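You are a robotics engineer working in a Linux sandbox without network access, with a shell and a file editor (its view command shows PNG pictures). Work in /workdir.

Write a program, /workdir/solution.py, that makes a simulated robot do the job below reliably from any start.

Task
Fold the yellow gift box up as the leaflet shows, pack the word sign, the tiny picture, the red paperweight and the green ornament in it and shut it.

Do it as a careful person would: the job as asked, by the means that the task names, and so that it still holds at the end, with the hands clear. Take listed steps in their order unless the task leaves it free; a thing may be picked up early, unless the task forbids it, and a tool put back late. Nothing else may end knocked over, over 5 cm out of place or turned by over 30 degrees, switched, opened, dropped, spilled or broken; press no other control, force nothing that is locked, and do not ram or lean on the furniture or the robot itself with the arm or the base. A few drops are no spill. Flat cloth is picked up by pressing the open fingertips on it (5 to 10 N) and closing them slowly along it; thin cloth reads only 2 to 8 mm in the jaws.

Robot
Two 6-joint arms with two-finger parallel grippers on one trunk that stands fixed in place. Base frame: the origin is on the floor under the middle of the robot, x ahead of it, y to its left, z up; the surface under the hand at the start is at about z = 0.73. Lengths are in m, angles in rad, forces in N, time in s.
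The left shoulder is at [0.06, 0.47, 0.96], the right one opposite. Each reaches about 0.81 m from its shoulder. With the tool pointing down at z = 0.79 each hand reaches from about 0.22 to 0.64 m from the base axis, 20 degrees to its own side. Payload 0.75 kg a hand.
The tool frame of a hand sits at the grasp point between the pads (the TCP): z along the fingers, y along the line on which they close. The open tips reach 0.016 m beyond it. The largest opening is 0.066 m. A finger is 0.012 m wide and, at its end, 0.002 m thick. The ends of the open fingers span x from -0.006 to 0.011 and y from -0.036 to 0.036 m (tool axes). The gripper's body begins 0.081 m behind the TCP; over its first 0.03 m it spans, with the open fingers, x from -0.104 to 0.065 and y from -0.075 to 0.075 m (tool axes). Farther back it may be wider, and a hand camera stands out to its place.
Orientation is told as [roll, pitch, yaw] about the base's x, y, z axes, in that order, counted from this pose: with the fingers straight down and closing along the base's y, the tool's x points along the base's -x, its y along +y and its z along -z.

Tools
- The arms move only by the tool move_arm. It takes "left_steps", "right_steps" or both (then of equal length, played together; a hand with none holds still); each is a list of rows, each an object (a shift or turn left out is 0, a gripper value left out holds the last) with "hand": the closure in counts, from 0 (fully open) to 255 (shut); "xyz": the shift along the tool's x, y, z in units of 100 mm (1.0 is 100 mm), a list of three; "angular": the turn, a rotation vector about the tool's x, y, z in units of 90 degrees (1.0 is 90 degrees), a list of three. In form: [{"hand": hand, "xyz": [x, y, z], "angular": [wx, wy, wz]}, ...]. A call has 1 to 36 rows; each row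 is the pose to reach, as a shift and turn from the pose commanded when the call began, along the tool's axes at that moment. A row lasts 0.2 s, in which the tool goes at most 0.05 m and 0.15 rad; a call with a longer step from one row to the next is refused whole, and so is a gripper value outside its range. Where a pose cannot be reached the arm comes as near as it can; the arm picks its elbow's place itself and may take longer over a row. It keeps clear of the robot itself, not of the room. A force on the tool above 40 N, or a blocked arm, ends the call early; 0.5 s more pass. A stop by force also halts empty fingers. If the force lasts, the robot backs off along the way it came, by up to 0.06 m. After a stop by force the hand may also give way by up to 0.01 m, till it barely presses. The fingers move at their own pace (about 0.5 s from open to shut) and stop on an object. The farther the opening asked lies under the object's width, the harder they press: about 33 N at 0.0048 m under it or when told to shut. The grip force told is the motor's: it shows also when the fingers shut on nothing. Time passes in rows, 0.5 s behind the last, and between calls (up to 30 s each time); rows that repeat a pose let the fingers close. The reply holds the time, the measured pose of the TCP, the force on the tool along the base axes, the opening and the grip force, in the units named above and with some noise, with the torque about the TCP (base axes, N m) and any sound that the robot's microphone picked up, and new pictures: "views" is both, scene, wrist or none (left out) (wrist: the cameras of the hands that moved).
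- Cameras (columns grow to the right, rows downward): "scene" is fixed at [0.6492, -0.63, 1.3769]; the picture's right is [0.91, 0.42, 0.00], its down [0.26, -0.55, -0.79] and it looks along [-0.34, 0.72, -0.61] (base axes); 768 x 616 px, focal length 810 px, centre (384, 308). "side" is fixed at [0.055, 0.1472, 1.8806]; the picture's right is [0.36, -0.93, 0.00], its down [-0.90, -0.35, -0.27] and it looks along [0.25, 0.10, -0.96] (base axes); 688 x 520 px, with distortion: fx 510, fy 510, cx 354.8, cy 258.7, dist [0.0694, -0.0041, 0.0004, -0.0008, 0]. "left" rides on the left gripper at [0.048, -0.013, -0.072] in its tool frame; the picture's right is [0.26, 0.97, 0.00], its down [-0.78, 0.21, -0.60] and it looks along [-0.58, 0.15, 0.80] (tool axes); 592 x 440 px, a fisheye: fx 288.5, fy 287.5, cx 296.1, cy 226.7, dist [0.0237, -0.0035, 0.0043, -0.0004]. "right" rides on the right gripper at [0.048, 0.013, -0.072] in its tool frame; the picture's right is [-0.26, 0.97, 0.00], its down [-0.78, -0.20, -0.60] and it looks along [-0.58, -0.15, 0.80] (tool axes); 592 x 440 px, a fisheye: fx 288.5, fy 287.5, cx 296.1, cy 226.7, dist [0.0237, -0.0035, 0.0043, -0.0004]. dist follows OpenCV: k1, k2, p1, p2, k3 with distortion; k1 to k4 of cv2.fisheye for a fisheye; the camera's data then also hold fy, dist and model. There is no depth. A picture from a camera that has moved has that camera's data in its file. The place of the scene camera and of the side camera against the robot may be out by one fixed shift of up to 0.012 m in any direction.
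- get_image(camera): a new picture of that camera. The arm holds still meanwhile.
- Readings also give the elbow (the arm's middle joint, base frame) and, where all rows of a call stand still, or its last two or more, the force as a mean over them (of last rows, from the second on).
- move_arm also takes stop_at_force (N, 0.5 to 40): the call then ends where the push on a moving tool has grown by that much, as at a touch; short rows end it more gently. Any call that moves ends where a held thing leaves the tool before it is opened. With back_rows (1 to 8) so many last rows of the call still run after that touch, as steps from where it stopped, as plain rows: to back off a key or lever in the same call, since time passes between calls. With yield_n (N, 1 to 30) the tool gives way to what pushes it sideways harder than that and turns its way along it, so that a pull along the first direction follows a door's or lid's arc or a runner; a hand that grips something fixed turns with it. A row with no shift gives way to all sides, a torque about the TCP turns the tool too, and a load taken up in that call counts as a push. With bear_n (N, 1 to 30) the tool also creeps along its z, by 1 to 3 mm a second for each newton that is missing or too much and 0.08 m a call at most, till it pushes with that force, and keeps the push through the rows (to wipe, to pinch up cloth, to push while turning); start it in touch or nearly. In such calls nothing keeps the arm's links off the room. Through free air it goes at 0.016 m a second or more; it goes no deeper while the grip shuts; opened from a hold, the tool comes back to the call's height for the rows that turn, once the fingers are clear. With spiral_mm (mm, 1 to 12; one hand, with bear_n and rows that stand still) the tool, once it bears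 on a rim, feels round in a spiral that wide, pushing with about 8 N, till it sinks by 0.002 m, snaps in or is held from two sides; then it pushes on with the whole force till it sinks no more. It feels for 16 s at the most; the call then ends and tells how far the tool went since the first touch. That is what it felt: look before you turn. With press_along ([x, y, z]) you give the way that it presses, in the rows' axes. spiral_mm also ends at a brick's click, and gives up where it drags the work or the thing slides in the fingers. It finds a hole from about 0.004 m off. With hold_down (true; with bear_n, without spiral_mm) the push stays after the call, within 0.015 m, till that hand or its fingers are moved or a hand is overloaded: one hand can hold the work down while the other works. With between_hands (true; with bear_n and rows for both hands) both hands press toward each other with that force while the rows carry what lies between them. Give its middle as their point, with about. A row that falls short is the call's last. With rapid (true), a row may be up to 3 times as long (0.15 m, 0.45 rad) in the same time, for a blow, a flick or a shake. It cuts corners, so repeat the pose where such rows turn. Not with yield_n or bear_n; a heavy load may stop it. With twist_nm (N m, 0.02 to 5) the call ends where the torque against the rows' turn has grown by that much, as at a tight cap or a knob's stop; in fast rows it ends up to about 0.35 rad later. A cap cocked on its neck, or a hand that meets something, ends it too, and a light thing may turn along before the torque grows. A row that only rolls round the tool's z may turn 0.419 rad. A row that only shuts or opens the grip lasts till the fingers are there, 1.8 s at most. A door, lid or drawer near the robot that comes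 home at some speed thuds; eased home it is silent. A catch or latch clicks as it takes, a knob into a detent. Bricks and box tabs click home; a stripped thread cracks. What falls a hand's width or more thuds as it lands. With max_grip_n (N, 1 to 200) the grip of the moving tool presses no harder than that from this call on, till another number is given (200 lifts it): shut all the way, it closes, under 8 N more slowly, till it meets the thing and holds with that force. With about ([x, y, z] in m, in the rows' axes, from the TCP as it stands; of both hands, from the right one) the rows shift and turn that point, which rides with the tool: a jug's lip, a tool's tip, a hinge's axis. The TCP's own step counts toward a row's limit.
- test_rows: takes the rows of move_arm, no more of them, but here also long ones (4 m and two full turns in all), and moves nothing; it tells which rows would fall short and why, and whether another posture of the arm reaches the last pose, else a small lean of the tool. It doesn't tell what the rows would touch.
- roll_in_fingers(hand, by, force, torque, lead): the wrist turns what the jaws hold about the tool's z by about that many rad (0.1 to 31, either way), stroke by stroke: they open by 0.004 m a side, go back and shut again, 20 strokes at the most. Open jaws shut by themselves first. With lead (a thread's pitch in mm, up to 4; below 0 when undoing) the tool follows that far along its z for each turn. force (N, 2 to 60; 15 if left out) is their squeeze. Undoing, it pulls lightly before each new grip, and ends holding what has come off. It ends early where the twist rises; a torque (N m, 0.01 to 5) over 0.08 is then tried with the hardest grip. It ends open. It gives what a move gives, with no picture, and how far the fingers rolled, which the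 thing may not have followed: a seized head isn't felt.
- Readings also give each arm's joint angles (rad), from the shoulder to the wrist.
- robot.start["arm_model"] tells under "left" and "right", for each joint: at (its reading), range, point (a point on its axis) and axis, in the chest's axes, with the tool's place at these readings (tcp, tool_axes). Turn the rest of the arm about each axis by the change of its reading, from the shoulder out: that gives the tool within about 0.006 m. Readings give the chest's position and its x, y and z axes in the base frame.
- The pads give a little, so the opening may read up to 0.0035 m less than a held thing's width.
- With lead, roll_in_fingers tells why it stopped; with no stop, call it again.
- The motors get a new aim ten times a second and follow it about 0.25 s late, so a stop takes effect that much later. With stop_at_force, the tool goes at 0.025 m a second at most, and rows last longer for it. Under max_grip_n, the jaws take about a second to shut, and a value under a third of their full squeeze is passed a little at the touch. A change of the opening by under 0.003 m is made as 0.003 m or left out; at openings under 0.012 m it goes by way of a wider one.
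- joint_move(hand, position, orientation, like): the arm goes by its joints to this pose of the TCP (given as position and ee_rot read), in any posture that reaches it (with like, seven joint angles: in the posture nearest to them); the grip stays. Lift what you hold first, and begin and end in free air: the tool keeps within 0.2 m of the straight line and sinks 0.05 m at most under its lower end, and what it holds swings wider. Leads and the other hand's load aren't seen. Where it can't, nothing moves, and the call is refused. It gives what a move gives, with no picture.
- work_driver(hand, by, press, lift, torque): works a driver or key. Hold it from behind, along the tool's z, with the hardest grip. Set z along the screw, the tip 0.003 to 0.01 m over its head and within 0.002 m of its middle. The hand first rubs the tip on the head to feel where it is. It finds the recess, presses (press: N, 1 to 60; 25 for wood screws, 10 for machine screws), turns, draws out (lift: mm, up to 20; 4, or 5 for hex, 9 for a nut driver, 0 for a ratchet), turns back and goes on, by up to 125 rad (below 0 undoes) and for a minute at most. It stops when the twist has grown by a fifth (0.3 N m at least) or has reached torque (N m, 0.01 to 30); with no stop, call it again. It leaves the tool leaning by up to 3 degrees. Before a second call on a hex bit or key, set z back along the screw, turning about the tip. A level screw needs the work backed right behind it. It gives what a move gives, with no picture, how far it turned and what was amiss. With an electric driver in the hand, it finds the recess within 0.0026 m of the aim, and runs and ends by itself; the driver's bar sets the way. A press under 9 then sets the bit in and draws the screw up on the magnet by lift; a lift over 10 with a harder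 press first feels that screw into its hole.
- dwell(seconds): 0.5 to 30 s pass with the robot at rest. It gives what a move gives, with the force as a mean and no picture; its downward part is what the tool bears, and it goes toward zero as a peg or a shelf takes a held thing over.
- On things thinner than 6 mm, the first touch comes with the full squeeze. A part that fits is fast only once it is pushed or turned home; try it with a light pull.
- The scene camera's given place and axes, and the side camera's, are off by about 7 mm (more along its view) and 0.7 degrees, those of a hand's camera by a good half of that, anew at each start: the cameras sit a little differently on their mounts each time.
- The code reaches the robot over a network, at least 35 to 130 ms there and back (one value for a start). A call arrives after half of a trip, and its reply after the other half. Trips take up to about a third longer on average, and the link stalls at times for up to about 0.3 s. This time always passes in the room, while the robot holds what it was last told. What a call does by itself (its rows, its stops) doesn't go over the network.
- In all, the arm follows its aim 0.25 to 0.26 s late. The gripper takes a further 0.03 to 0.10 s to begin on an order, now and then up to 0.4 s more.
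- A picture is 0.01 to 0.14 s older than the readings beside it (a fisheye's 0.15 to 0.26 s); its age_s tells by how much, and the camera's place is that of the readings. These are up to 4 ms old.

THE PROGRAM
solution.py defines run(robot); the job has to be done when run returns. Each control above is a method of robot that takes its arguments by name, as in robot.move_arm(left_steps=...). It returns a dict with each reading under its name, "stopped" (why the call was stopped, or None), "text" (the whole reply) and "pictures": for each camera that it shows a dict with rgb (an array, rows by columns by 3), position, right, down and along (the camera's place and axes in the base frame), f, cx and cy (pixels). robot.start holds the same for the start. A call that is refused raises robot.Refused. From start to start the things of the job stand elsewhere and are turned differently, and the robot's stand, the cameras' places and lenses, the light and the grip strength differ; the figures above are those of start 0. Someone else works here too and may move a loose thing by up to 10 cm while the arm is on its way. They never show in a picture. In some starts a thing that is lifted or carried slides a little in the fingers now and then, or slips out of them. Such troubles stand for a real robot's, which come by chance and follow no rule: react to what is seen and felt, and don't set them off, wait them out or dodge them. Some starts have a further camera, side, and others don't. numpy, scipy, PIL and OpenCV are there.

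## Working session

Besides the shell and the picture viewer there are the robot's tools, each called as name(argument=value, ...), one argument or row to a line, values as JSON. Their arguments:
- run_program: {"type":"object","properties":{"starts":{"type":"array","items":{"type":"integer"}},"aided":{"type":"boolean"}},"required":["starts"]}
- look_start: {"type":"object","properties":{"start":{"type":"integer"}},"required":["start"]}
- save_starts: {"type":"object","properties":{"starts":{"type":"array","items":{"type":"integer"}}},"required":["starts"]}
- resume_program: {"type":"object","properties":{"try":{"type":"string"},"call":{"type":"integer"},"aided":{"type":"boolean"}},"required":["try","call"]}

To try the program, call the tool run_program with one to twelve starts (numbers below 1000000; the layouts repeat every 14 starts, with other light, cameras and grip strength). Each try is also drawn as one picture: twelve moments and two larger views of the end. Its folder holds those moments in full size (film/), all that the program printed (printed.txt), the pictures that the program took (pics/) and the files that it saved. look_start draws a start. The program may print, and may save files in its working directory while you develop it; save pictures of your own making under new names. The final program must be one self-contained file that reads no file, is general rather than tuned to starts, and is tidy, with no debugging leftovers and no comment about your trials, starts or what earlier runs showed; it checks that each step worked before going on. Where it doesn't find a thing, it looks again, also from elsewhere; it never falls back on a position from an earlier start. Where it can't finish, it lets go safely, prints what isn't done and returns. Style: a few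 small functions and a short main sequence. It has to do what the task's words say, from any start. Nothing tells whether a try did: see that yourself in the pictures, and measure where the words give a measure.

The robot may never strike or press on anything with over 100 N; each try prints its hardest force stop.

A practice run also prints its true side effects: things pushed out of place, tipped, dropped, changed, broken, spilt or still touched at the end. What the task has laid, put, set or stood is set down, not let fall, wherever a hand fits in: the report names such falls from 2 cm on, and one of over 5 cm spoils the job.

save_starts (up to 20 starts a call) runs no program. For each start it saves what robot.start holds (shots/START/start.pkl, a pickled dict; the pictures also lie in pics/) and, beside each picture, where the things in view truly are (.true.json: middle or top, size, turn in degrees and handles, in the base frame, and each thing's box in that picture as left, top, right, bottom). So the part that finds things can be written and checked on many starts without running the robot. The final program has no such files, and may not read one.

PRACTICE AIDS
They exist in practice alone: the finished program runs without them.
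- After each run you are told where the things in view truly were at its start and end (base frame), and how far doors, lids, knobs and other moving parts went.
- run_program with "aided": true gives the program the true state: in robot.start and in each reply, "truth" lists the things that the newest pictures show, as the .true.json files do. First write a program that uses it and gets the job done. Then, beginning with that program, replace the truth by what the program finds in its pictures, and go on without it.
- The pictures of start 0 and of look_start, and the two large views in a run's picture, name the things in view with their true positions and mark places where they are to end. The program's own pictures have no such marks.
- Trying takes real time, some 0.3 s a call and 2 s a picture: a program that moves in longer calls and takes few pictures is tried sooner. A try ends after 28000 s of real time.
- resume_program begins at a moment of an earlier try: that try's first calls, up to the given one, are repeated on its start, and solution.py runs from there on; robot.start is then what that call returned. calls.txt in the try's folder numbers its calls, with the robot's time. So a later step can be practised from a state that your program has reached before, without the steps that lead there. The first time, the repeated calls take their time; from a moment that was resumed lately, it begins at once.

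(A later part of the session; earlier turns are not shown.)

```bash
cd /workdir; cat src/p6*.py
```

```text
# ---------------------------------------------------------------- moving about and looking

# Ways to look at a point: the camera's height, and the hand's tilt, swing and roll.
SURVEY = [(0.25, 5, 0, 0), (0.18, 0, 50, 15), (0.17, 10, -50, -15), (0.16, 0, 0, 25), (0.16, 15, 20, -25), (0.16, 0, -20, 0)]
LOOKS = [(0.22, 5, 0, 0), (0.18, 28, 20, 0), (0.3, 10, -25, 0), (0.3, 20, 25, 0), (0.34, 0, 0, 0)]
Hold = namedtuple('Hold', 'worth arm pose finger hull')


def vantage(arm, target, height, tilt, swing, roll):
    """The tool's pose from which the hand's camera sees the target well."""
    outward = unit((target - arm.shoulder) * (1, 1, 0))
    R = turn(outward, roll) @ lean(turn(Z, swing) @ outward, tilt)
    ray = R @ (-sin(18), 0, cos(18))
    T = pose(target + ray * height / ray[2] - R @ (0.048, 0, -0.072), R)
    wrist = backed(T, 200)[:3, 3] - arm.shoulder
    beyond = max(0, norm(wrist[:2]) - np.sqrt(0.575 ** 2 - wrist[2] ** 2))
    return moved(T, -unit(wrist * (1, 1, 0)) * beyond * 1000)


class Job(Rig):
    """The robot, with what it knows of the box, the table and the gifts, and the hold that it has on the box."""

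    def __init__(self, robot):
        super().__init__(robot)
        self.box, self.table, self.around, self.gifts, self.hold = Box(0.35, 0.1, 0, {}), None, [], {}, None

    def fly(self, arm, T, grip=None, rest=1):
        """Goes to a pose by the joints, in an arch where that keeps the hand clearer of everything."""
        if arm.astray:
            self.regain(arm)
        things = cloud(self.box.standing(), *self.around, *self.other(arm).hull())
        start, end = arm.q + arm.offset, arm.joints(T)
        shares = np.linspace(0, 1, int(max(np.abs(end - start).max() / 0.09, gap(arm.pose, T)[0] / 0.035)) + 2)[1:]
        routes = []
        for height in (0, 40, 80, 130):
            route = [moved(arm.chain(start + (end - start) * t)[0], Z * height * min(1, 4 * t, 4 - 4 * t)) for t in shares]
            hulls, room = arm.sweep(route, arm.opening)
            if hulls is not None:
                room = min(30, room + 20, distance(things, hulls), (hulls[..., 2].min() - TABLE) * 1000)
            routes.append((room - height / 50, route))
        room, route = max(routes, key=lambda option: option[0])
        if 0 <= room < 6:
            raise Trouble('the %s hand has no free way' % arm.name)
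        self.go(arm, *route, step=45, grip=grip, rest=rest)

    def park(self, arm):
        T = pose([0.3, -0.3 * arm.side, 0.98], DOWN)
        if max(gap(arm.pose, T)) > 0.05:
            self.fly(arm, T)

    def descend(self, arm, T, grip, slanting=False):
        """Comes to 5 mm short of a pose, from above or along the fingers."""
        short = [backed(T, mm) if slanting else moved(T, Z * mm) for mm in (75, 20, 5)]
        self.fly(arm, short[0], grip)
        self.go(arm, short[1])
        self.go(arm, short[2], step=5)

    def rise(self, arm, mm=70):
        T = arm.pose
        self.go(arm, T, step=6, rest=0)
        self.go(arm, moved(T, Z * mm), step=20)

    def press(self, hold, force, against=0):
        """Presses the base down with a fingertip, and holds against what the other hand will do."""
        self.hold = hold
        self.descend(hold.arm, hold.pose, 0)
        steps = (3, 0, 0), (1, 0, 0), (0, 0.2, 0), (0, 0.5, 0), (0, 0.8, 0), (0, 1, 0), (0, 1, 0.5), (0, 1, 1)
        self.bear(hold.arm, [moved(hold.pose, Z * h) for h, _, _ in steps], [against * u - Z * force * t for _, t, u in steps], hold.finger)

    def clamp(self, arm, T, opening=46):
        """Takes card by its faces."""
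        self.descend(arm, T, opening, slanting=True)
        self.go(arm, T, step=3)
        self.go(arm, T, grip=0, rest=3, free=False)
        if not 0.7 < arm.opening < 14:
            raise Trouble('the %s hand missed the card' % arm.name)

    def pinch(self, hold):
        self.hold = hold
        self.clamp(hold.arm, hold.pose)

    def weigh_down(self, force):
        self.bear(self.hold.arm, [self.hold.pose] * 3, [-Z * force * share / 3 for share in (1, 2, 3)])

    def work(self, arm, poses, forces, finger=TIP):
        """Moves a hand against the forces, while the other one weighs the box down and holds against them."""
        other = self.hold.arm
        orders = {arm: arm.orders(poses, forces, finger),
                  other: other.orders([self.hold.pose] * len(poses), [-force * (1, 1, 0) - Z * 14 for force in forces])}
        self.play({hand: Q + Q[-1:] for hand, Q in orders.items()})

    def withdraw(self, arm):
        """Opens the jaws off any card, draws the hand back along its fingers and parks it."""
        if arm.astray:
            self.regain(arm)
        T = arm.pose
        if T[2, 3] < TABLE + 0.2:
            self.go(arm, T, grip=max(arm.opening + 8, 30) if arm.opening > 0.7 else 0, rest=2, free=False, max_grip_n=200)
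            self.go(arm, max(backed(T, 70), moved(T, Z * 70), key=lambda away: arm.sweep([away], 30)[1] > 0))
        self.park(arm)

    def let_go(self):
        """Takes both hands off the box, the one that holds it last."""
        holder, self.hold = self.hold and self.hold.arm, None
        for arm in sorted(self.arms, key=lambda arm: arm is holder):
            self.withdraw(arm)

    def snap(self, arm):
        return View(self.call('get_image', camera=arm.name)['pictures'][arm.name], self.arms, arm)

    def look(self, arm, target, *way):
        self.fly(arm, vantage(arm, target, *way), OPEN, rest=2)
        return self.snap(arm)

    def overview(self):
        """Views from the fixed cameras."""
        cameras = [name for name in self.robot.start['pictures'] if name not in HANDS]
        return [View(self.call('get_image', camera=name)['pictures'][name], self.arms) for name in cameras]

    def survey(self):
        """Finds the flat blank and what stands around it, and learns the arms' errors from views of it."""
        for _ in range(3):
            self.let_go()
            self.box, views = search(self.box, self.overview(), range(-180, 180, 4)), []
            for arm in self.arms:
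                arm.offset, arm.mount = np.zeros((2, 6))
                for way in SURVEY:
                    views.append(self.look(arm, self.box.point(-Y * 30 * arm.side), *way))
                    if len(views) == 1:
                        self.box = search(self.box, views, self.box.yaw + np.arange(-12, 13, 3))
                    radii = (40, 30, 20, 12, 6, 3, 2) if way is SURVEY[0] else (20, 10, 5, 2)
                    self.box, share = calibrate(self.box, views, self.arms[:self.arms.index(arm) + 1], radii)
                self.park(arm)
            if share > 0.85:
                self.table = Table(views)
                self.around = self.table.tall + self.table.low
                return
        raise Trouble('the flat box is not to be seen')

    def observe(self, expected={}):
        """Looks where the box is now and how far these creases are folded, from more sides if that is in doubt."""
        spot = np.mean([PANELS[name].outline.mean(0) for name in expected or ['base']], 0) / 2
        free = [arm for arm in self.arms if not self.hold or arm is not self.hold.arm]
        views = []
        for arm, way in zip(free * 5, LOOKS):
            try:
                views.append(self.look(arm, self.box.point((*spot, 20)), *way))
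            except Trouble:
                continue
            if len(free) > 1:
                self.park(arm)
            if len(views) < 2:
                continue
            guesses = [self.box.bent(expected), self.box][:1 + bool(expected)]
            if len(views) > 2:
                guesses += [search(guess, views, guess.yaw + np.arange(-60, 61, 4)) for guess in guesses]
            box = max((recognise(guess, views, list(expected)) for guess in guesses), key=lambda box: agreement(box, views))
            if certainty(box, views) > 0.62:
                self.box = box
                return
        raise Trouble('the box is not to be made out')


# ---------------------------------------------------------------- planning

Plan = namedtuple('Plan', 'worth arm choice hold')


def presses(job, box, arm, spots):
    """The ways for an arm to press the base down at one of the spots."""
    things, outward = cloud(box.standing(), *job.around), -box.local(arm.shoulder) * (1, 1, 0)
    for (rank, spot), tilt, swing, spin in product(enumerate(spots), (10, 25, 40), (0, -35, 35, -70, 70), (0, -45, 45, 90)):
        R = lean(turn(Z, swing) @ outward, tilt) @ turn(Z, spin)
        T = box.tool((*spot, CARD), R, toe(R))
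        hulls, room = arm.sweep([T, moved(T, Z * 75)], 0)
        if room > 3:
            cost = rank + tilt / 15 + abs(swing) / 70 + abs(spin) / 90
            yield Hold(min(room, 25, 2 * distance(things, hulls)) - cost, arm, T, toe(R), hulls[0])


def astride(box, name, spot, into, flip, cant=0):
    """The tool's pose with the fingertips on both faces of a panel at a spot, entered along a direction in the panel."""
    M = folded(box.angles)[name]
    return box.tool(apply(M, (*spot, CARD / 2)), M[:3, :3] @ aim(into, np.cross(into, Z) * flip) @ turn(Y, cant), TIP)


def pinches(job, box, arm, spots, moves=(np.eye(4),)):
    """The ways for an arm to pinch a wall at one of the spots, (wall, x, y), and to make these moves with it."""
    things = cloud(*job.around)
    for (rank, (name, *spot)), more, flip, cant in product(enumerate(spots), (0, 8), (1, -1), (0, -20, 20, -35, 35, -50, 50)):
        if name == 'front' and more:
            continue
        T = astride(box.bent({name: 90 if name == 'front' else 88 + more}), name, spot, -PANELS[name].way, flip, cant)
        T = moved(T, box.way(Y * 3.5 * (name == 'front')))
        hulls, room = arm.sweep([backed(T, 60)] + [move @ T for move in moves], 30)
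        if room > 3:
            yield Hold(min(room, 25, 2 * distance(things, hulls)) - rank - abs(cant) / 15 - more / 3, arm, T, TIP, hulls[1])


def plan(job, options, holds, spared=()):
    """Picks an arm, one of the options (cost, choice, poses, opening) for it and a hold for the other arm, with most room."""
    things, best = cloud(*job.around, *spared), Plan(0, None, None, None)
    for arm in job.arms:
        ways = []
        for cost, choice, poses, opening in options:
            hulls, room = arm.sweep(poses, opening)
            if room - cost > best.worth:
                ways.append((min(room, 25, 2 * distance(things, hulls)) - cost, choice, hulls))
        other = job.other(arm)
        grips = sorted(holds(other) if ways else [], key=lambda hold: -hold.worth)
        for worth, choice, hulls in sorted(ways, key=lambda way: -way[0])[:12]:
            swept = cloud(*hulls)
            for hold in grips:
                bonus = (worth + hold.worth) / 10
                if min(worth, hold.worth) + bonus <= best.worth:
                    break
                room = min(worth, hold.worth, distance(swept, hold.hull) - 12)
                if room > 0 and room + bonus > best.worth:
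                    best = Plan(room + bonus, arm, choice, hold)
    return best


def route_to(job, goal):
    """Places for the box on its way to a goal, clear of the things on the table."""
    box, routes = job.box, []
    start, change = np.array([box.x, box.y, box.yaw]), np.array([goal.x - box.x, goal.y - box.y, goal.yaw - box.yaw])
    for x, y in product((0, -0.03, 0.03), (0, 0.03, -0.03, 0.06)):
        route = [box.at(*start + change * t + np.array([x, y, 0]) * sin(180 * t)) for t in np.linspace(0, 1, 7)]
        routes.append((min(15, *map(job.table.room_for, route[1:])) - 50 * np.hypot(x, y), route))
    return max(routes, key=lambda option: option[0])[1]


def carry(job, goal):
    """Slides the box towards a goal by a wall, as far as one grip reaches."""
    box, route = job.box, route_to(job, goal)
    spots = [(name, 104 * side_of(name), y) for y in (0, 25, -25) for name in ('left side', 'right side') if box.angles[name] > 60]
    if box.angles['inner'] > 70:
        spots = [('front', x, -92) for x in (0, 30, -30)]
    for last in range(len(route), 1, -1):
        moves = [place.T @ inv(box.T) for place in route[:last]]
        holds = [hold for arm in job.arms for hold in pinches(job, box, arm, spots, moves)]
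        if holds:
            break
    else:
        raise Trouble('the box cannot be moved')
    hold = max(holds, key=lambda hold: hold.worth)
    job.pinch(hold)
    job.go(hold.arm, *[moved(move @ hold.pose, Z * 2) for move in moves], moves[-1] @ hold.pose, step=10, free=False)
    job.box = route[last - 1]
    job.let_go()
    job.observe()


def settle(job, planner, station):
    """Brings the box to a station, or the nearest place that has room for it and the hands, and gives the plan there."""
    shifts = product((0, -15, 15, -30, 30), (0, 15, -15, 30, -30), (0, 7, -7, 14, -14))
    goals = [(norm((x, y, 2.5 * yaw)), job.box.at(*np.add(station, (x / 1000, y / 1000, yaw)))) for x, y, yaw in shifts]
    goals.sort(key=lambda option: option[0] + 3 * max(0, 15 - job.table.room_for(option[1])))
    goal = next((goal for _, goal in goals[:60] if planner(goal).worth > 8), None)
    for carried in range(4 if goal else 0):
        if norm(np.divide(gap(job.box.T, goal.T), (0.012, 0.06))) < 1 + carried / 2:
            found = planner(job.box)
            if found.arm:
                return found
        carry(job, goal)
    raise Trouble('there is no place where both hands reach the box')
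```

```bash
cd /workdir; cat src/p7*.py src/p9*.py; cat dev2.py; cat solution.py
```

```text
# ---------------------------------------------------------------- folding the walls

# Places of the box (x, y, yaw) at which both arms can do a step.
STATIONS = {'left side': (0.345, 0.14, -47), 'right side': (0.328, 0.168, -16), 'ears': (0.36, 0.14, -28),
            'left front ear': (0.42, 0.165, -24), 'front': (0.365, 0.09, -26), 'lid': (0.328, 0.13, -18), 'pack': (0.315, 0.08, -42)}
# The angles by which a side's edge is taken up, and the seconds that the crease gets to set after each stage.
RATCHET = (np.r_[0, 0, 0:9], 0), (np.r_[9.5:14.1:1.5], 10), (np.r_[16:21:2], 10), (np.r_[22:27:2], 5), (np.r_[29:36:3], 0)
# A fingertip's way (y, z) from under the front wall till that stands.
STAND = [(-171, 3), (-143, 3), (-140, 9), (-136, 15), (-129, 22), (-119, 27), (-107, 29), (-95, 29), (-85, 28), (-78, 27), (-73, 27), (-73, 27)]
# The leading fingertip's way while it rolls the inner wall over and down: y, z, opening, tilt, push, press.
ROLL = [(-140, 42, 60, 12, 0, 0), (-122, 52, 60, 12, 0, 0), (-106, 62, 60, 12, 1, 0), (-92, 69, 60, 12, 2, 0), (-78, 72, 60, 12, 3, 0),
        (-65, 72, 60, 12, 3, 1), (-53, 68, 60, 12, 3, 2), (-44, 61, 60, 12, 3, 3), (-38, 52, 60, 12, 2, 4), (-36, 44, 60, 12, 1, 5),
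        (-36, 37, 56, 12, 0, 6), (-38, 31, 48, 12, 0, 6), (-41, 25, 40, 10, 0, 6), (-41, 19, 36, 6, 0, 5), (-40, 13, 36, 2, 0, 4),
        (-40, 8, 36, 0, 0, 4)]


def lift_edge(job, arm, flap, R, most):
    """Raises a flat flap: the closing finger finds its edge, presses on it and takes it up by friction. Gives how far."""
    box, finger = job.box, fingertip(R, -flap.inward, OPEN)
    start = box.tool(flap.under(0, flap.length + 4), R, finger)
    job.descend(arm, start, OPEN)
    job.bear(arm, [moved(start, Z * h) for h in (3, 1, 0, -1)], [-Z * f for f in (0, 0, 1, 3)], finger)
    floor, arm.grip = box.local(arm.point(finger))[2], 0
    job.bear(arm, [moved(start, -Z)] * 10, [-Z * 3] * 10, finger, max_grip_n=4.5)
    seated, finger, arm.goal, reached = arm.opening, fingertip(R, -flap.inward, arm.opening), arm.q, 0
    error = (*box.local(arm.point(finger))[:2], floor) - flap.under(0, flap.length)
    for angles, seconds in RATCHET:
        forces = [box.way(flap.out(a + 90) * (min(a, 20) / 6 - 1.5) - flap.out(a) * min(6 + a / 4, most)) for a in angles]
        job.bear(arm, [box.tool(flap.under(a, flap.length) + error, R, finger) for a in angles], forces, finger)
        if seconds:
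            job.wait(seconds)
        if seated - arm.opening > 22:
            break
        reached = angles[-1]
        slid = box.local(arm.point(fingertip(R, -flap.inward, arm.opening))) - flap.under(reached, flap.length)
        job.box = box.at(*box.point(flap.inward * (flap.inward @ slid))[:2], box.yaw)
    T = arm.pose
    job.go(arm, T, grip=OPEN, rest=2, free=False, max_grip_n=200)
    job.go(arm, moved(T, box.way(-flap.inward * 12)), step=8)
    job.rise(arm, 40)
    return reached


def side_stroke(box, flap, R, first=0):
    """The poses and forces that push a side wall far over, and the fingertip that does it."""
    angles, finger = np.r_[7, 7, np.linspace(12, 149, 15)], fingertip(R, -flap.inward, 36)
    angles = angles[angles > first - 25]
    tips = [np.maximum(flap.under(a, flap.length) - flap.out(max(a, 72)) * min(10, 5 + a / 12), (-np.inf, -np.inf, 0.8)) for a in angles]
    forces = [flap.out(a + 90) * np.interp(a, (0, 80, 130, 152), (0, 4, 5, 10)) + flap.inward * np.interp(a, (30, 80), (6, 0)) for a in angles]
    return [box.tool(tip, R, finger) for tip in tips], [box.way(force) * (a > first) for a, force in zip(angles, forces)], finger


def plan_side(job, box, name):
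    plans = []
    for end in (1, -1):
        options = []
        for (rank, (first, then)), flip in product(enumerate([(10, 30), (20, 40)]), (1, -1)):
            lifted, pushed = Flap(name, first * end), Flap(name, then * end)
            R = lean(lifted.inward, 7, Y * flip)
            up = [box.tool(lifted.under(a, lifted.length + 4), R, fingertip(R, -lifted.inward, 45)) for a in (0, 35)]
            over = side_stroke(box, pushed, R)[0]
            options.append((rank + (end < 0), (lifted, pushed, R), up + over[::4] + over[-1:], 45))
        spots = [(x * side_of(name), y * end) for y in (-10, -20) for x in (0, -25)]
        plans.append(plan(job, options, lambda arm: presses(job, box, arm, spots)))
    return max(plans, key=lambda found: found.worth)


def fold_side(job, name):
    """Raises a side wall and holds it far over, so that it springs back to upright."""
    if max(job.box.angles[hand + ' side'] for hand in HANDS) > 60:
        _, arm, (lifted, pushed, R), hold = settle(job, lambda box: plan_side(job, box, name), STATIONS[name])
    else:
        _, arm, (lifted, pushed, R), hold = plan_side(job, job.box, name)
    job.press(hold, 22, against=job.box.way(-lifted.inward * 5))
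    first, reached = job.box.angles[name], 0
    for _ in range(3):
        if first < 20 and reached < 25:
            reached = lift_edge(job, arm, lifted, R, 9 if reached < 14 else 6)
    poses, forces, finger = side_stroke(job.box, pushed, R, first)
    outward = job.box.way(-pushed.inward)
    start = moved(poses[0], outward * 8)
    job.descend(arm, start, 36)
    job.go(arm, start, step=3, free=False)
    job.bear(arm, [blend(start, poses[0], 0.5), poses[0]] + poses, [0 * Z, forces[0] / 3] + forces, finger)
    job.wait(20)
    job.go(arm, *[moved(poses[-1], outward * 30 + Z * h) for h in (8, 78)], step=10)
    job.park(arm)
    job.let_go()


def ear_stroke(box, name, R):
    """The poses and forces that push an ear far round, low down."""
    side, first = PANELS[name].parent, box.angles[name]
    angles, gaps = np.r_[first, first, np.linspace(first, 142, 16)], np.r_[24, 12, [3] * 16]
    places = [folded({side: min(90, box.angles[side] + 4), name: a})[name] for a in angles]
    poses = [box.tool(apply(M, (97 * side_of(name), 101 * PANELS[name].way[1], -off)), R, TIP) for M, off in zip(places, gaps)]
    return poses, [box.way(M[:3, 2]) * max(a - max(first, 0), 0) / 80 for M, a in zip(places, angles)]


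def plan_ear(job, box, name):
    s, end, options = side_of(name), PANELS[name].way[1], []
    for swing, tilt, spin in product((0, -20, 20, -35), (40, 30, 50), (0, 180)):
        R = lean(turn(Z, swing * s * end) @ Y * -end, tilt) @ turn(Z, spin)
        poses = ear_stroke(box, name, R)[0]
        options.append((abs(tilt - 40) / 5 + abs(swing) / 5, R, poses[::6] + poses[-1:], 0))
    spots = [(x * s, y * end) for x, y in ((0, -20), (-35, -20), (0, -45), (-35, -45), (0, 10))]
    return plan(job, options, lambda arm: presses(job, box, arm, spots))


def fold_ear(job, name):
    _, arm, R, hold = settle(job, lambda box: plan_ear(job, box, name), STATIONS.get(name, STATIONS['ears']))
    job.press(hold, 18)
    poses, forces = ear_stroke(job.box, name, R)
    job.descend(arm, poses[0], 0, slanting=True)
    job.go(arm, poses[0], step=3)
    job.bear(arm, poses, forces)
    job.wait(15)
    job.go(arm, *poses[-2:-9:-1], step=8, rest=0)
    job.rise(arm, 50)
    job.park(arm)
    job.let_go()


def stand_stroke(box, x, R):
    return [box.tool((x, y, z), R, toe(R)) for y, z in STAND]


def roll_stroke(box, x, flip):
    axes = [lean(Y, tilt, X * flip) for _, _, _, tilt, _, _ in ROLL]
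    return [box.tool((x, y, z), R, fingertip(R, Y, opening)) for (y, z, opening, *_), R in zip(ROLL, axes)]


def plan_front(job, box):
    options = []
    for x, flip, swing in product((-30, -15), (1, -1), (0, -20, 20)):
        R = lean(turn(Z, swing) @ Y, 45)
        stand, roll = stand_stroke(box, x, R), roll_stroke(box, x, flip)
        options.append((abs(swing) / 10 + (x + 30) / 5, (x, R, flip), stand[::3] + [blend(stand[-1], roll[0], 0.5)] + roll[::3], 60))
    spots = [('left side', -104, y) for y in (20, 40)]
    return plan(job, options, lambda arm: pinches(job, box, arm, spots, [np.eye(4), box.tipped(230, 6)]))


def stand_front(job, arm, x, R):
    """Tips the box to get a finger under the front wall, and holds that wall upright so that its crease sets."""
    box, hold, poses = job.box, job.hold, stand_stroke(job.box, x, R)
    job.go(hold.arm, box.tipped(230, 6) @ hold.pose, step=5, free=False)
    job.descend(arm, poses[0], 0, slanting=True)
    job.go(arm, *poses[:2], step=5, free=False)
    job.go(hold.arm, hold.pose, step=5, free=False)
    job.weigh_down(14)
    job.work(arm, poses[2:], [box.way(Y * f) for f in np.linspace(0, 6.5, len(poses) - 2)], toe(R))
    job.wait(20)
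    back = poses[-2:5:-1] + [moved(poses[-1], box.way(-Y * mm)) for mm in (55, 75)]
    job.work(arm, back, [box.way(Y * f) for f in (6, 4, 2, 1, 0, 0, 0)], toe(R))
    job.go(arm, moved(back[-1], Z * 60))


def latch_front(job, arm, x, flip):
    """Rolls the inner wall over and down, squeezes it against the front wall and rocks it till its tabs click."""
    box, poses, job.heard = job.box, roll_stroke(job.box, x, flip), ''

    def squeezing(y, tilt):
        return box.tool((x, y, 8), lean(Y, tilt, X * flip), TIP)

    job.descend(arm, poses[0], 60)
    for T, (_, _, arm.grip, _, push, press) in zip(poses, ROLL):
        job.work(arm, [T], [box.way(Y * push - Z * press)])
    arm.grip = 0
    job.work(arm, [squeezing(y, 0) for y in (-59, -61, -62, -62)], [0 * Z] * 4)
    for tilt in (12, -2, 12, -2, 15, -4, 15, 0):
        if 'click' not in job.heard:
            job.work(arm, [squeezing(-65, tilt)] * 3, [0 * Z] * 3)
    job.work(arm, [squeezing(-66, 0)] * 3, [0 * Z] * 3)
    job.wait(5)
    job.go(arm, arm.pose, grip=36, rest=2, free=False)
    job.rise(arm, 60)


def fold_front(job, _):
    _, arm, (x, R, flip), hold = settle(job, lambda box: plan_front(job, box), STATIONS['front'])
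    job.pinch(hold)
    if job.box.angles['front'] < 35:
        stand_front(job, arm, x, R)
    else:
        job.weigh_down(14)
    job.observe({'front': 53})
    if job.box.angles['front'] < 35:
        raise Trouble('the front wall did not come up')
    latch_front(job, arm, x, flip)
    job.park(arm)
    job.let_go()


# ---------------------------------------------------------------- the job

def insist(job, step, name, least, expected):
    """Repeats a step till the pictures show a crease folded that far. The step should leave the expected angles."""
    for tried in range(6):
        if job.box.angles[name] >= least - 2 * tried:
            return
        if tried < 5:
            try:
                step(job, name)
            except Trouble as trouble:
                print('%s: %s; trying again' % (name, trouble))
                job.let_go()
            job.observe(expected)
    raise Trouble('the crease of the %s is not folded' % name)


def fold_walls(job):
    for hand in sorted(HANDS, key=lambda hand: -plan_side(job, job.box, hand + ' side').worth):
        insist(job, fold_side, hand + ' side', 86, {hand + ' side': 92, hand + ' front ear': -35, hand + ' back ear': -35})
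    for ear in ('right front ear', 'right back ear', 'left back ear', 'left front ear'):
        insist(job, fold_ear, ear, 86 if 'back' in ear else 77, {ear: 88, PANELS[ear].parent: 90})
    insist(job, fold_front, 'inner', 85, {'front': 89, 'top': 82, 'inner': 98})
"""Development wrapper: logs estimates against the truth, saves state for resuming."""
import pickle, copy, traceback, time, sys, os
import box as B
from box import *
np.set_printoptions(precision=3,suppress=True,linewidth=200)
TRUE={'front':'front wall','top':'wall top','inner':'inner wall','back':'back wall','lid':'lid','tuck':'lid flap','left wing':'left lid wing','right wing':'right lid wing'}
def short(n): return {'lid':'LID','tuck':'TK','front':'FW','back':'BW','top':'WT','inner':'IW'}.get(n) or ''.join(w[0] for w in n.split()).upper()
class Dev(Job):
    def __init__(s,robot,run=None):
        super().__init__(robot); s.D=D=type('D',(),{})(); D.log=[]; D.truth={}; D.pics=[]; D.n=0; D.time=robot.start['time']; D.out=open('log.txt','w'); D.reply=robot.start; D.t0=time.time(); D.peek=True; D.spent=[0,0]
        if run:
            L=pickle.load(open('/workdir/runs/%s/log.pkl'%run,'rb')); t=robot.start['time']
            k=max(i for i in range(len(L)) if abs(L[i]['time']-t)<=min(abs(l['time']-t) for l in L)+1e-6); D.log=L[:k+1]
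            s.__dict__.update(pickle.loads(L[k]['state'])); s.table,s.around=[l for l in D.log if l.get('table')][-1]['table']; D.truth=L[k]['truth']; D.n=L[k]['n']; s.say('restored',k,L[k]['time'],t,L[k].get('tag'))
        else: s.note(robot.start)
    def say(s,*a): print(*a,file=s.D.out,flush=True)
    def state(s): return pickle.dumps({k:v for k,v in s.__dict__.items() if k not in('robot','D','table','around')})
    def note(s,r):
        D=s.D; D.time=r.get('time',D.time)
        for t in r.get('truth',[]): D.truth[t['name'].replace('yellow gift box ','')]=t
    def mark(s,tag,quiet=False):
        D=s.D; D.log.append(dict(time=D.time,n=D.n,state=s.state(),truth=dict(D.truth),tag=tag,table=(s.table,s.around) if s.table and not any(l.get('table') and l['table'][0] is s.table for l in D.log) else None))
        if not quiet: s.say('== %s: call %d, %.0f s, real %.0f (moves %.0f pics %.0f)'%(tag,D.n,D.time,time.time()-D.t0,*D.spent))
    def call(s,control,**kw):
        D=s.D; t=time.time(); r=super().call(control,**kw); D.spent[control=='get_image']+=time.time()-t; D.n+=1; s.note(r)
        if control=='get_image':
            for cam,p in r['pictures'].items(): D.pics.append(dict(n=D.n,cam=cam,picture={**p,'rgb':cv2.imencode('.png',p['rgb'])[1]},state=s.state(),truth=dict(D.truth)))
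        else:
            D.reply=r; extra=[l for l in r['text'].split('\n') if not l.strip().startswith(('left_','right_','time','chest','left joints','right joints','stops so far','hardest press'))]
            if extra: s.say('   >> call %d'%D.n,' | '.join(extra)[:200])
        return r
    def play(s,orders,**kw):
        N=max(map(len,orders.values())); m=1e9
        for i in list(range(0,N,3))+[N-1]:
            H=[np.vstack(a.hull((orders[a][min(i,len(orders[a])-1)]-a.load-a.sag if a in orders else a.q)+a.offset)) for a in s.arms]; m=min(m,distance(cloud(H[0]),H[1]))
        if m<10: s.say('   !! hands within %.0f mm at call %d'%(m,s.D.n))
        return super().play(orders,**kw)
    def true(s,n):
        t=s.D.truth.get(TRUE.get(n,n)) or s.D.truth.get(n+' wall'); return t['now'] if t and 'now' in t else np.nan
    def angles(s,names=NAMES[1:]): return ' '.join('%s%.0f'%(short(n),s.true(n)) for n in names if abs(s.true(n))>.5)
    def info(s):
        t=s.D.truth.get('yellow gift box'); return '(%.3f %.3f %.1f tilt %s)'%(*t['centre'][:2],t['yaw'],t['tilt']) if t else ''
    def peek(s,tag=''):
        if s.D.peek and s.D.truth: s.call('get_image',camera='scene'); s.say('  ',tag,s.angles(),s.info(),'open %.1f %.1f'%(s.left.opening,s.right.opening))
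    def wait(s,seconds):
        super().wait(seconds)
        if seconds>10 or getattr(s.D,'peek_all',0): s.peek('held')
    def survey(s):
        super().survey(); s.say('survey',round(s.box.x,3),round(s.box.y,3),round(s.box.yaw,1),s.info(),len(s.table.board)); s.mark('survey')
    def observe(s,expected={},*a,**k):
        n=len(s.D.pics); super().observe(expected,*a,**k); b=s.box
        s.say('  seen %.3f %.3f %.1f'%(b.x,b.y,b.yaw),s.info(),' '.join('%s %.0f/%.0f'%(short(k),b.angles[k],s.true(k)) for k in NAMES[1:] if k in expected or abs(b.angles[k]-s.true(k))>7),'views %d cert %.2f'%(len(s.D.pics)-n,B.last_cert),'call %d'%s.D.n); s.mark('seen',True)
    def save(s): pickle.dump(s.D.log,open('log.pkl','wb')); pickle.dump(s.D.pics,open('pics.pkl','wb'))
def traced(g,name,show=lambda r,a:''):
    f=getattr(B,name)
    def w(*a,**k):
        r=f(*a,**k); t=show(r,a)
        if t is not None: g.say('  %s'%name,t)
        return r
    setattr(B,name,w)
def stepped(g,name):
    f=getattr(B,name)
    def w(job,*a):
        g.mark('%s %s'%(name,a[0] if a and isinstance(a[0],str) else ''))
        try: return f(job,*a)
        except Trouble as t: g.say('  TROUBLE',t,[(x.name,x.lineno) for x in traceback.extract_tb(t.__traceback__)[1:4]]); raise
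    setattr(B,name,w)
def tell(p,box):
    if not p.arm: return 'none'
    h=p.hold; return '%.0f %s hold %s'%(p.worth,p.arm.name,(box.local(apply(h.pose,h.finger/1000)).round(),(box.T[:3,:3].T@h.pose[:3,2]).round(2)))
def instrument(g):
    import importlib
    cert=B.certainty
    def c(*a): B.last_cert=cert(*a); return B.last_cert
    B.certainty=c; B.print=lambda *a:(g.say('  PRINT',*a),print(*a))
    traced(g,'lift_edge',lambda r,a:r); traced(g,'settle',lambda r,a:tell(r,g.box))
    for n in ('fold_side','fold_ear','fold_front','stand_front','latch_front','carry','raise_lid','turn_flap','mash_flap','pack_gift','shut_lid','swing_lid','tuck_in'):
        if hasattr(B,n): stepped(g,n)
def drive(robot,main,run=None):
    import importlib; keep=dict(B.__dict__)
    g=Dev(robot,run); instrument(g)
    try: main(g); g.mark('end')
    except Exception as e: g.say('FAILED',repr(e),[(f.name,f.lineno) for f in traceback.extract_tb(e.__traceback__)]); print('FAILED',repr(e))
    finally: g.save(); B.__dict__.update(keep)
class Stub:
    Refused=KeyError
    def __init__(s,n): s.start=pickle.load(open('/workdir/shots/%d/start.pkl'%n,'rb'))
class Dry(Job):
    """Follows orders perfectly, to check plans offline."""
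    def __init__(s,n):
        super().__init__(Stub(1)); s.box,s.table=pickle.load(open('/workdir/tables.pkl','rb'))[n]; s.around=s.table.tall+s.table.low; s.calls=0; s.heard='click'; s.near=60
        for a in s.arms: a.q=a.goal=a.joints(pose([0.3,-0.3*a.side,0.98],DOWN))
    def play(s,orders,**kw):
        N=max(map(len,orders.values()))
        for i in list(range(0,N,3))+[N-1]:
            H=[np.vstack(a.hull((orders[a][min(i,len(orders[a])-1)]-a.load-a.sag if a in orders else a.q)+a.offset)) for a in s.arms]; m=distance(cloud(H[0]),H[1]); s.near=min(s.near,m)
            if m<10: print('   !! hands %.0f'%m,[f.name for f in traceback.extract_stack()[-5:-1]])
        for a in orders: a.q=a.goal; a.opening=a.grip if a.grip else 40 if kw.get('max_grip_n',200)<10 or a.opening==40 else 0
        s.calls+=1
    def clamp(s,arm,T,opening=46): s.descend(arm,T,opening,slanting=True); s.go(arm,T,grip=0); arm.opening=3
    def wait(s,t): pass
    def snap(s,arm): pass
    def observe(s,expected={}):
        free=[a for a in s.arms if not s.hold or a is not s.hold.arm]; spot=np.mean([PANELS[name].outline.mean(0) for name in expected or ['base']], 0) / 2
        for arm,way in zip(free*2,LOOKS[:2]):
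            try: s.look(arm,s.box.point((*spot,20)),*way)
            except Trouble as t: print('   look:',t)
            if len(free)>1: s.park(arm)
        s.box=s.box.bent(expected)
import sys; sys.path.insert(0,'/workdir')
from lifttest import *
def run(robot): drive(robot,main,'071_start8')
def main(g):
    for p in plan2(g,g.box,'left side'):
        _,arm,(lifted,pushed,R),hold=p; g.say(tell(p,g.box))
        g.press(hold,22,against=g.box.way(-lifted.inward*5)); g.mark('held')
        lift_ear(g,arm,lifted,R,8); g.park(arm); g.let_go(); g.mark('lifted'); g.observe({'left side':10,'left front ear':10,'left back ear':10})
        if g.true('left side')>3: break
```

```bash
cd /workdir; cat lifttest.py; cat t9.py
```

```text
from dev2 import *
def lift_ear(job, arm, flap, R, force, top=52):
    box, finger = job.box, fingertip(R, -flap.inward, OPEN)
    start = box.tool(flap.under(0, flap.length + 4), R, finger)
    job.descend(arm, start, OPEN)
    job.bear(arm, [moved(start, Z * h) for h in (3, 1, 0, -1)], [-Z * f for f in (0, 0, 1, 3)], finger)
    floor, arm.grip = box.local(arm.point(finger))[2], 0
    job.bear(arm, [moved(start, -Z)] * 10, [-Z * 3] * 10, finger, max_grip_n=4.5)
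    seated, finger, arm.goal, reached = arm.opening, fingertip(R, -flap.inward, arm.opening), arm.q, 0
    error = (*box.local(arm.point(finger))[:2], floor) - flap.under(0, flap.length); job.say('  seat %.1f'%seated,error.round(1))
    for angles in (np.r_[0,0,0:9],np.r_[10:21:2],np.r_[22:33:2],np.r_[35:top+1:3]):
        forces = [box.way(flap.out(a + 90) * (min(a, 20) / 6 - 1.5) - flap.out(a) * min(6 + a / 4, force)) for a in angles]
        job.bear(arm, [box.tool(flap.under(a, flap.length+min(a,25)/15) + error, R, finger) for a in angles], forces, finger)
        p=box.local(arm.point(fingertip(R, -flap.inward, arm.opening)))-flap.crease-error; u=-p@flap.inward
        job.peek('a%d: r%.1f a%.0f y%.1f'%(angles[-1],np.hypot(u,p[2])-flap.length,np.degrees(np.arctan2(p[2]+1.5,u)),p[1]))
        if seated - arm.opening > 22: break
    else: job.wait(8)
    T = arm.pose
    job.go(arm, T, grip=OPEN, rest=2, free=False, max_grip_n=200)
    job.go(arm, moved(T, box.way(-flap.inward * 12)), step=8)
    job.rise(arm, 40); job.peek('rest')
def plan2(job, box, name, ends=(1,-1)):
    plans = []
    for end in ends:
        options = []
        for (rank, then), flip in product(enumerate([20, 0, 35]), (1, -1)):
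            lifted, pushed = Flap(name, 88 * end), Flap(name, then * end); lifted.length=37.5
            R = lean(lifted.inward, 7, Y * flip)
            up = [box.tool(lifted.under(a, lifted.length + 4), R, fingertip(R, -lifted.inward, 45)) for a in (0, 50)]
            over = side_stroke(box, pushed, R)[0]
            options.append((rank, (lifted, pushed, R), up + over[::4] + over[-1:], 45))
        spots = [(x * side_of(name), y * end) for y in (65, 85) for x in (0, -25,-50,-70)]
        plans.append(plan(job, options, lambda arm: presses(job, box, arm, spots)))
    return plans
if __name__=='__main__':
    from multiprocessing import Pool
    def f(n):
        g=Dry(n); return n,[(h,tell(p,g.box).replace('array','').replace(' ','')[:26]) for h in HANDS for p in plan2(g,g.box,h+' side')]
    for r in Pool(2).map(f,sorted(pickle.load(open('tables.pkl','rb')))): print(r)
from dev2 import *
from multiprocessing import Pool
import io,contextlib
def f(n):
    g=Dry(n); t=time.time(); o=io.StringIO(); keep=dict(B.__dict__)
    g.say=lambda *a:print(*a,end=';'); 
    traced(g,'settle',lambda r,a:'%.3f %.3f %.0f %s'%(g.box.x,g.box.y,g.box.yaw,tell(r,g.box).replace('array','').replace(' ','')[:34])); traced(g,'carry',lambda r,a:'')
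    with contextlib.redirect_stdout(o):
        try: exec(sys.argv[1],B.__dict__,dict(g=g))
        except Exception as e: print('FAILED',repr(e),[(f.name,f.lineno) for f in traceback.extract_tb(e.__traceback__)])
    B.__dict__.update(keep)
    return '%d: %s calls %d near %.0f t %.0f'%(n,o.getvalue().replace('  settle',''),g.calls,g.near,time.time()-t)
if __name__=='__main__':
    for r in Pool(2).map(f,eval(sys.argv[2])): print(r)
```

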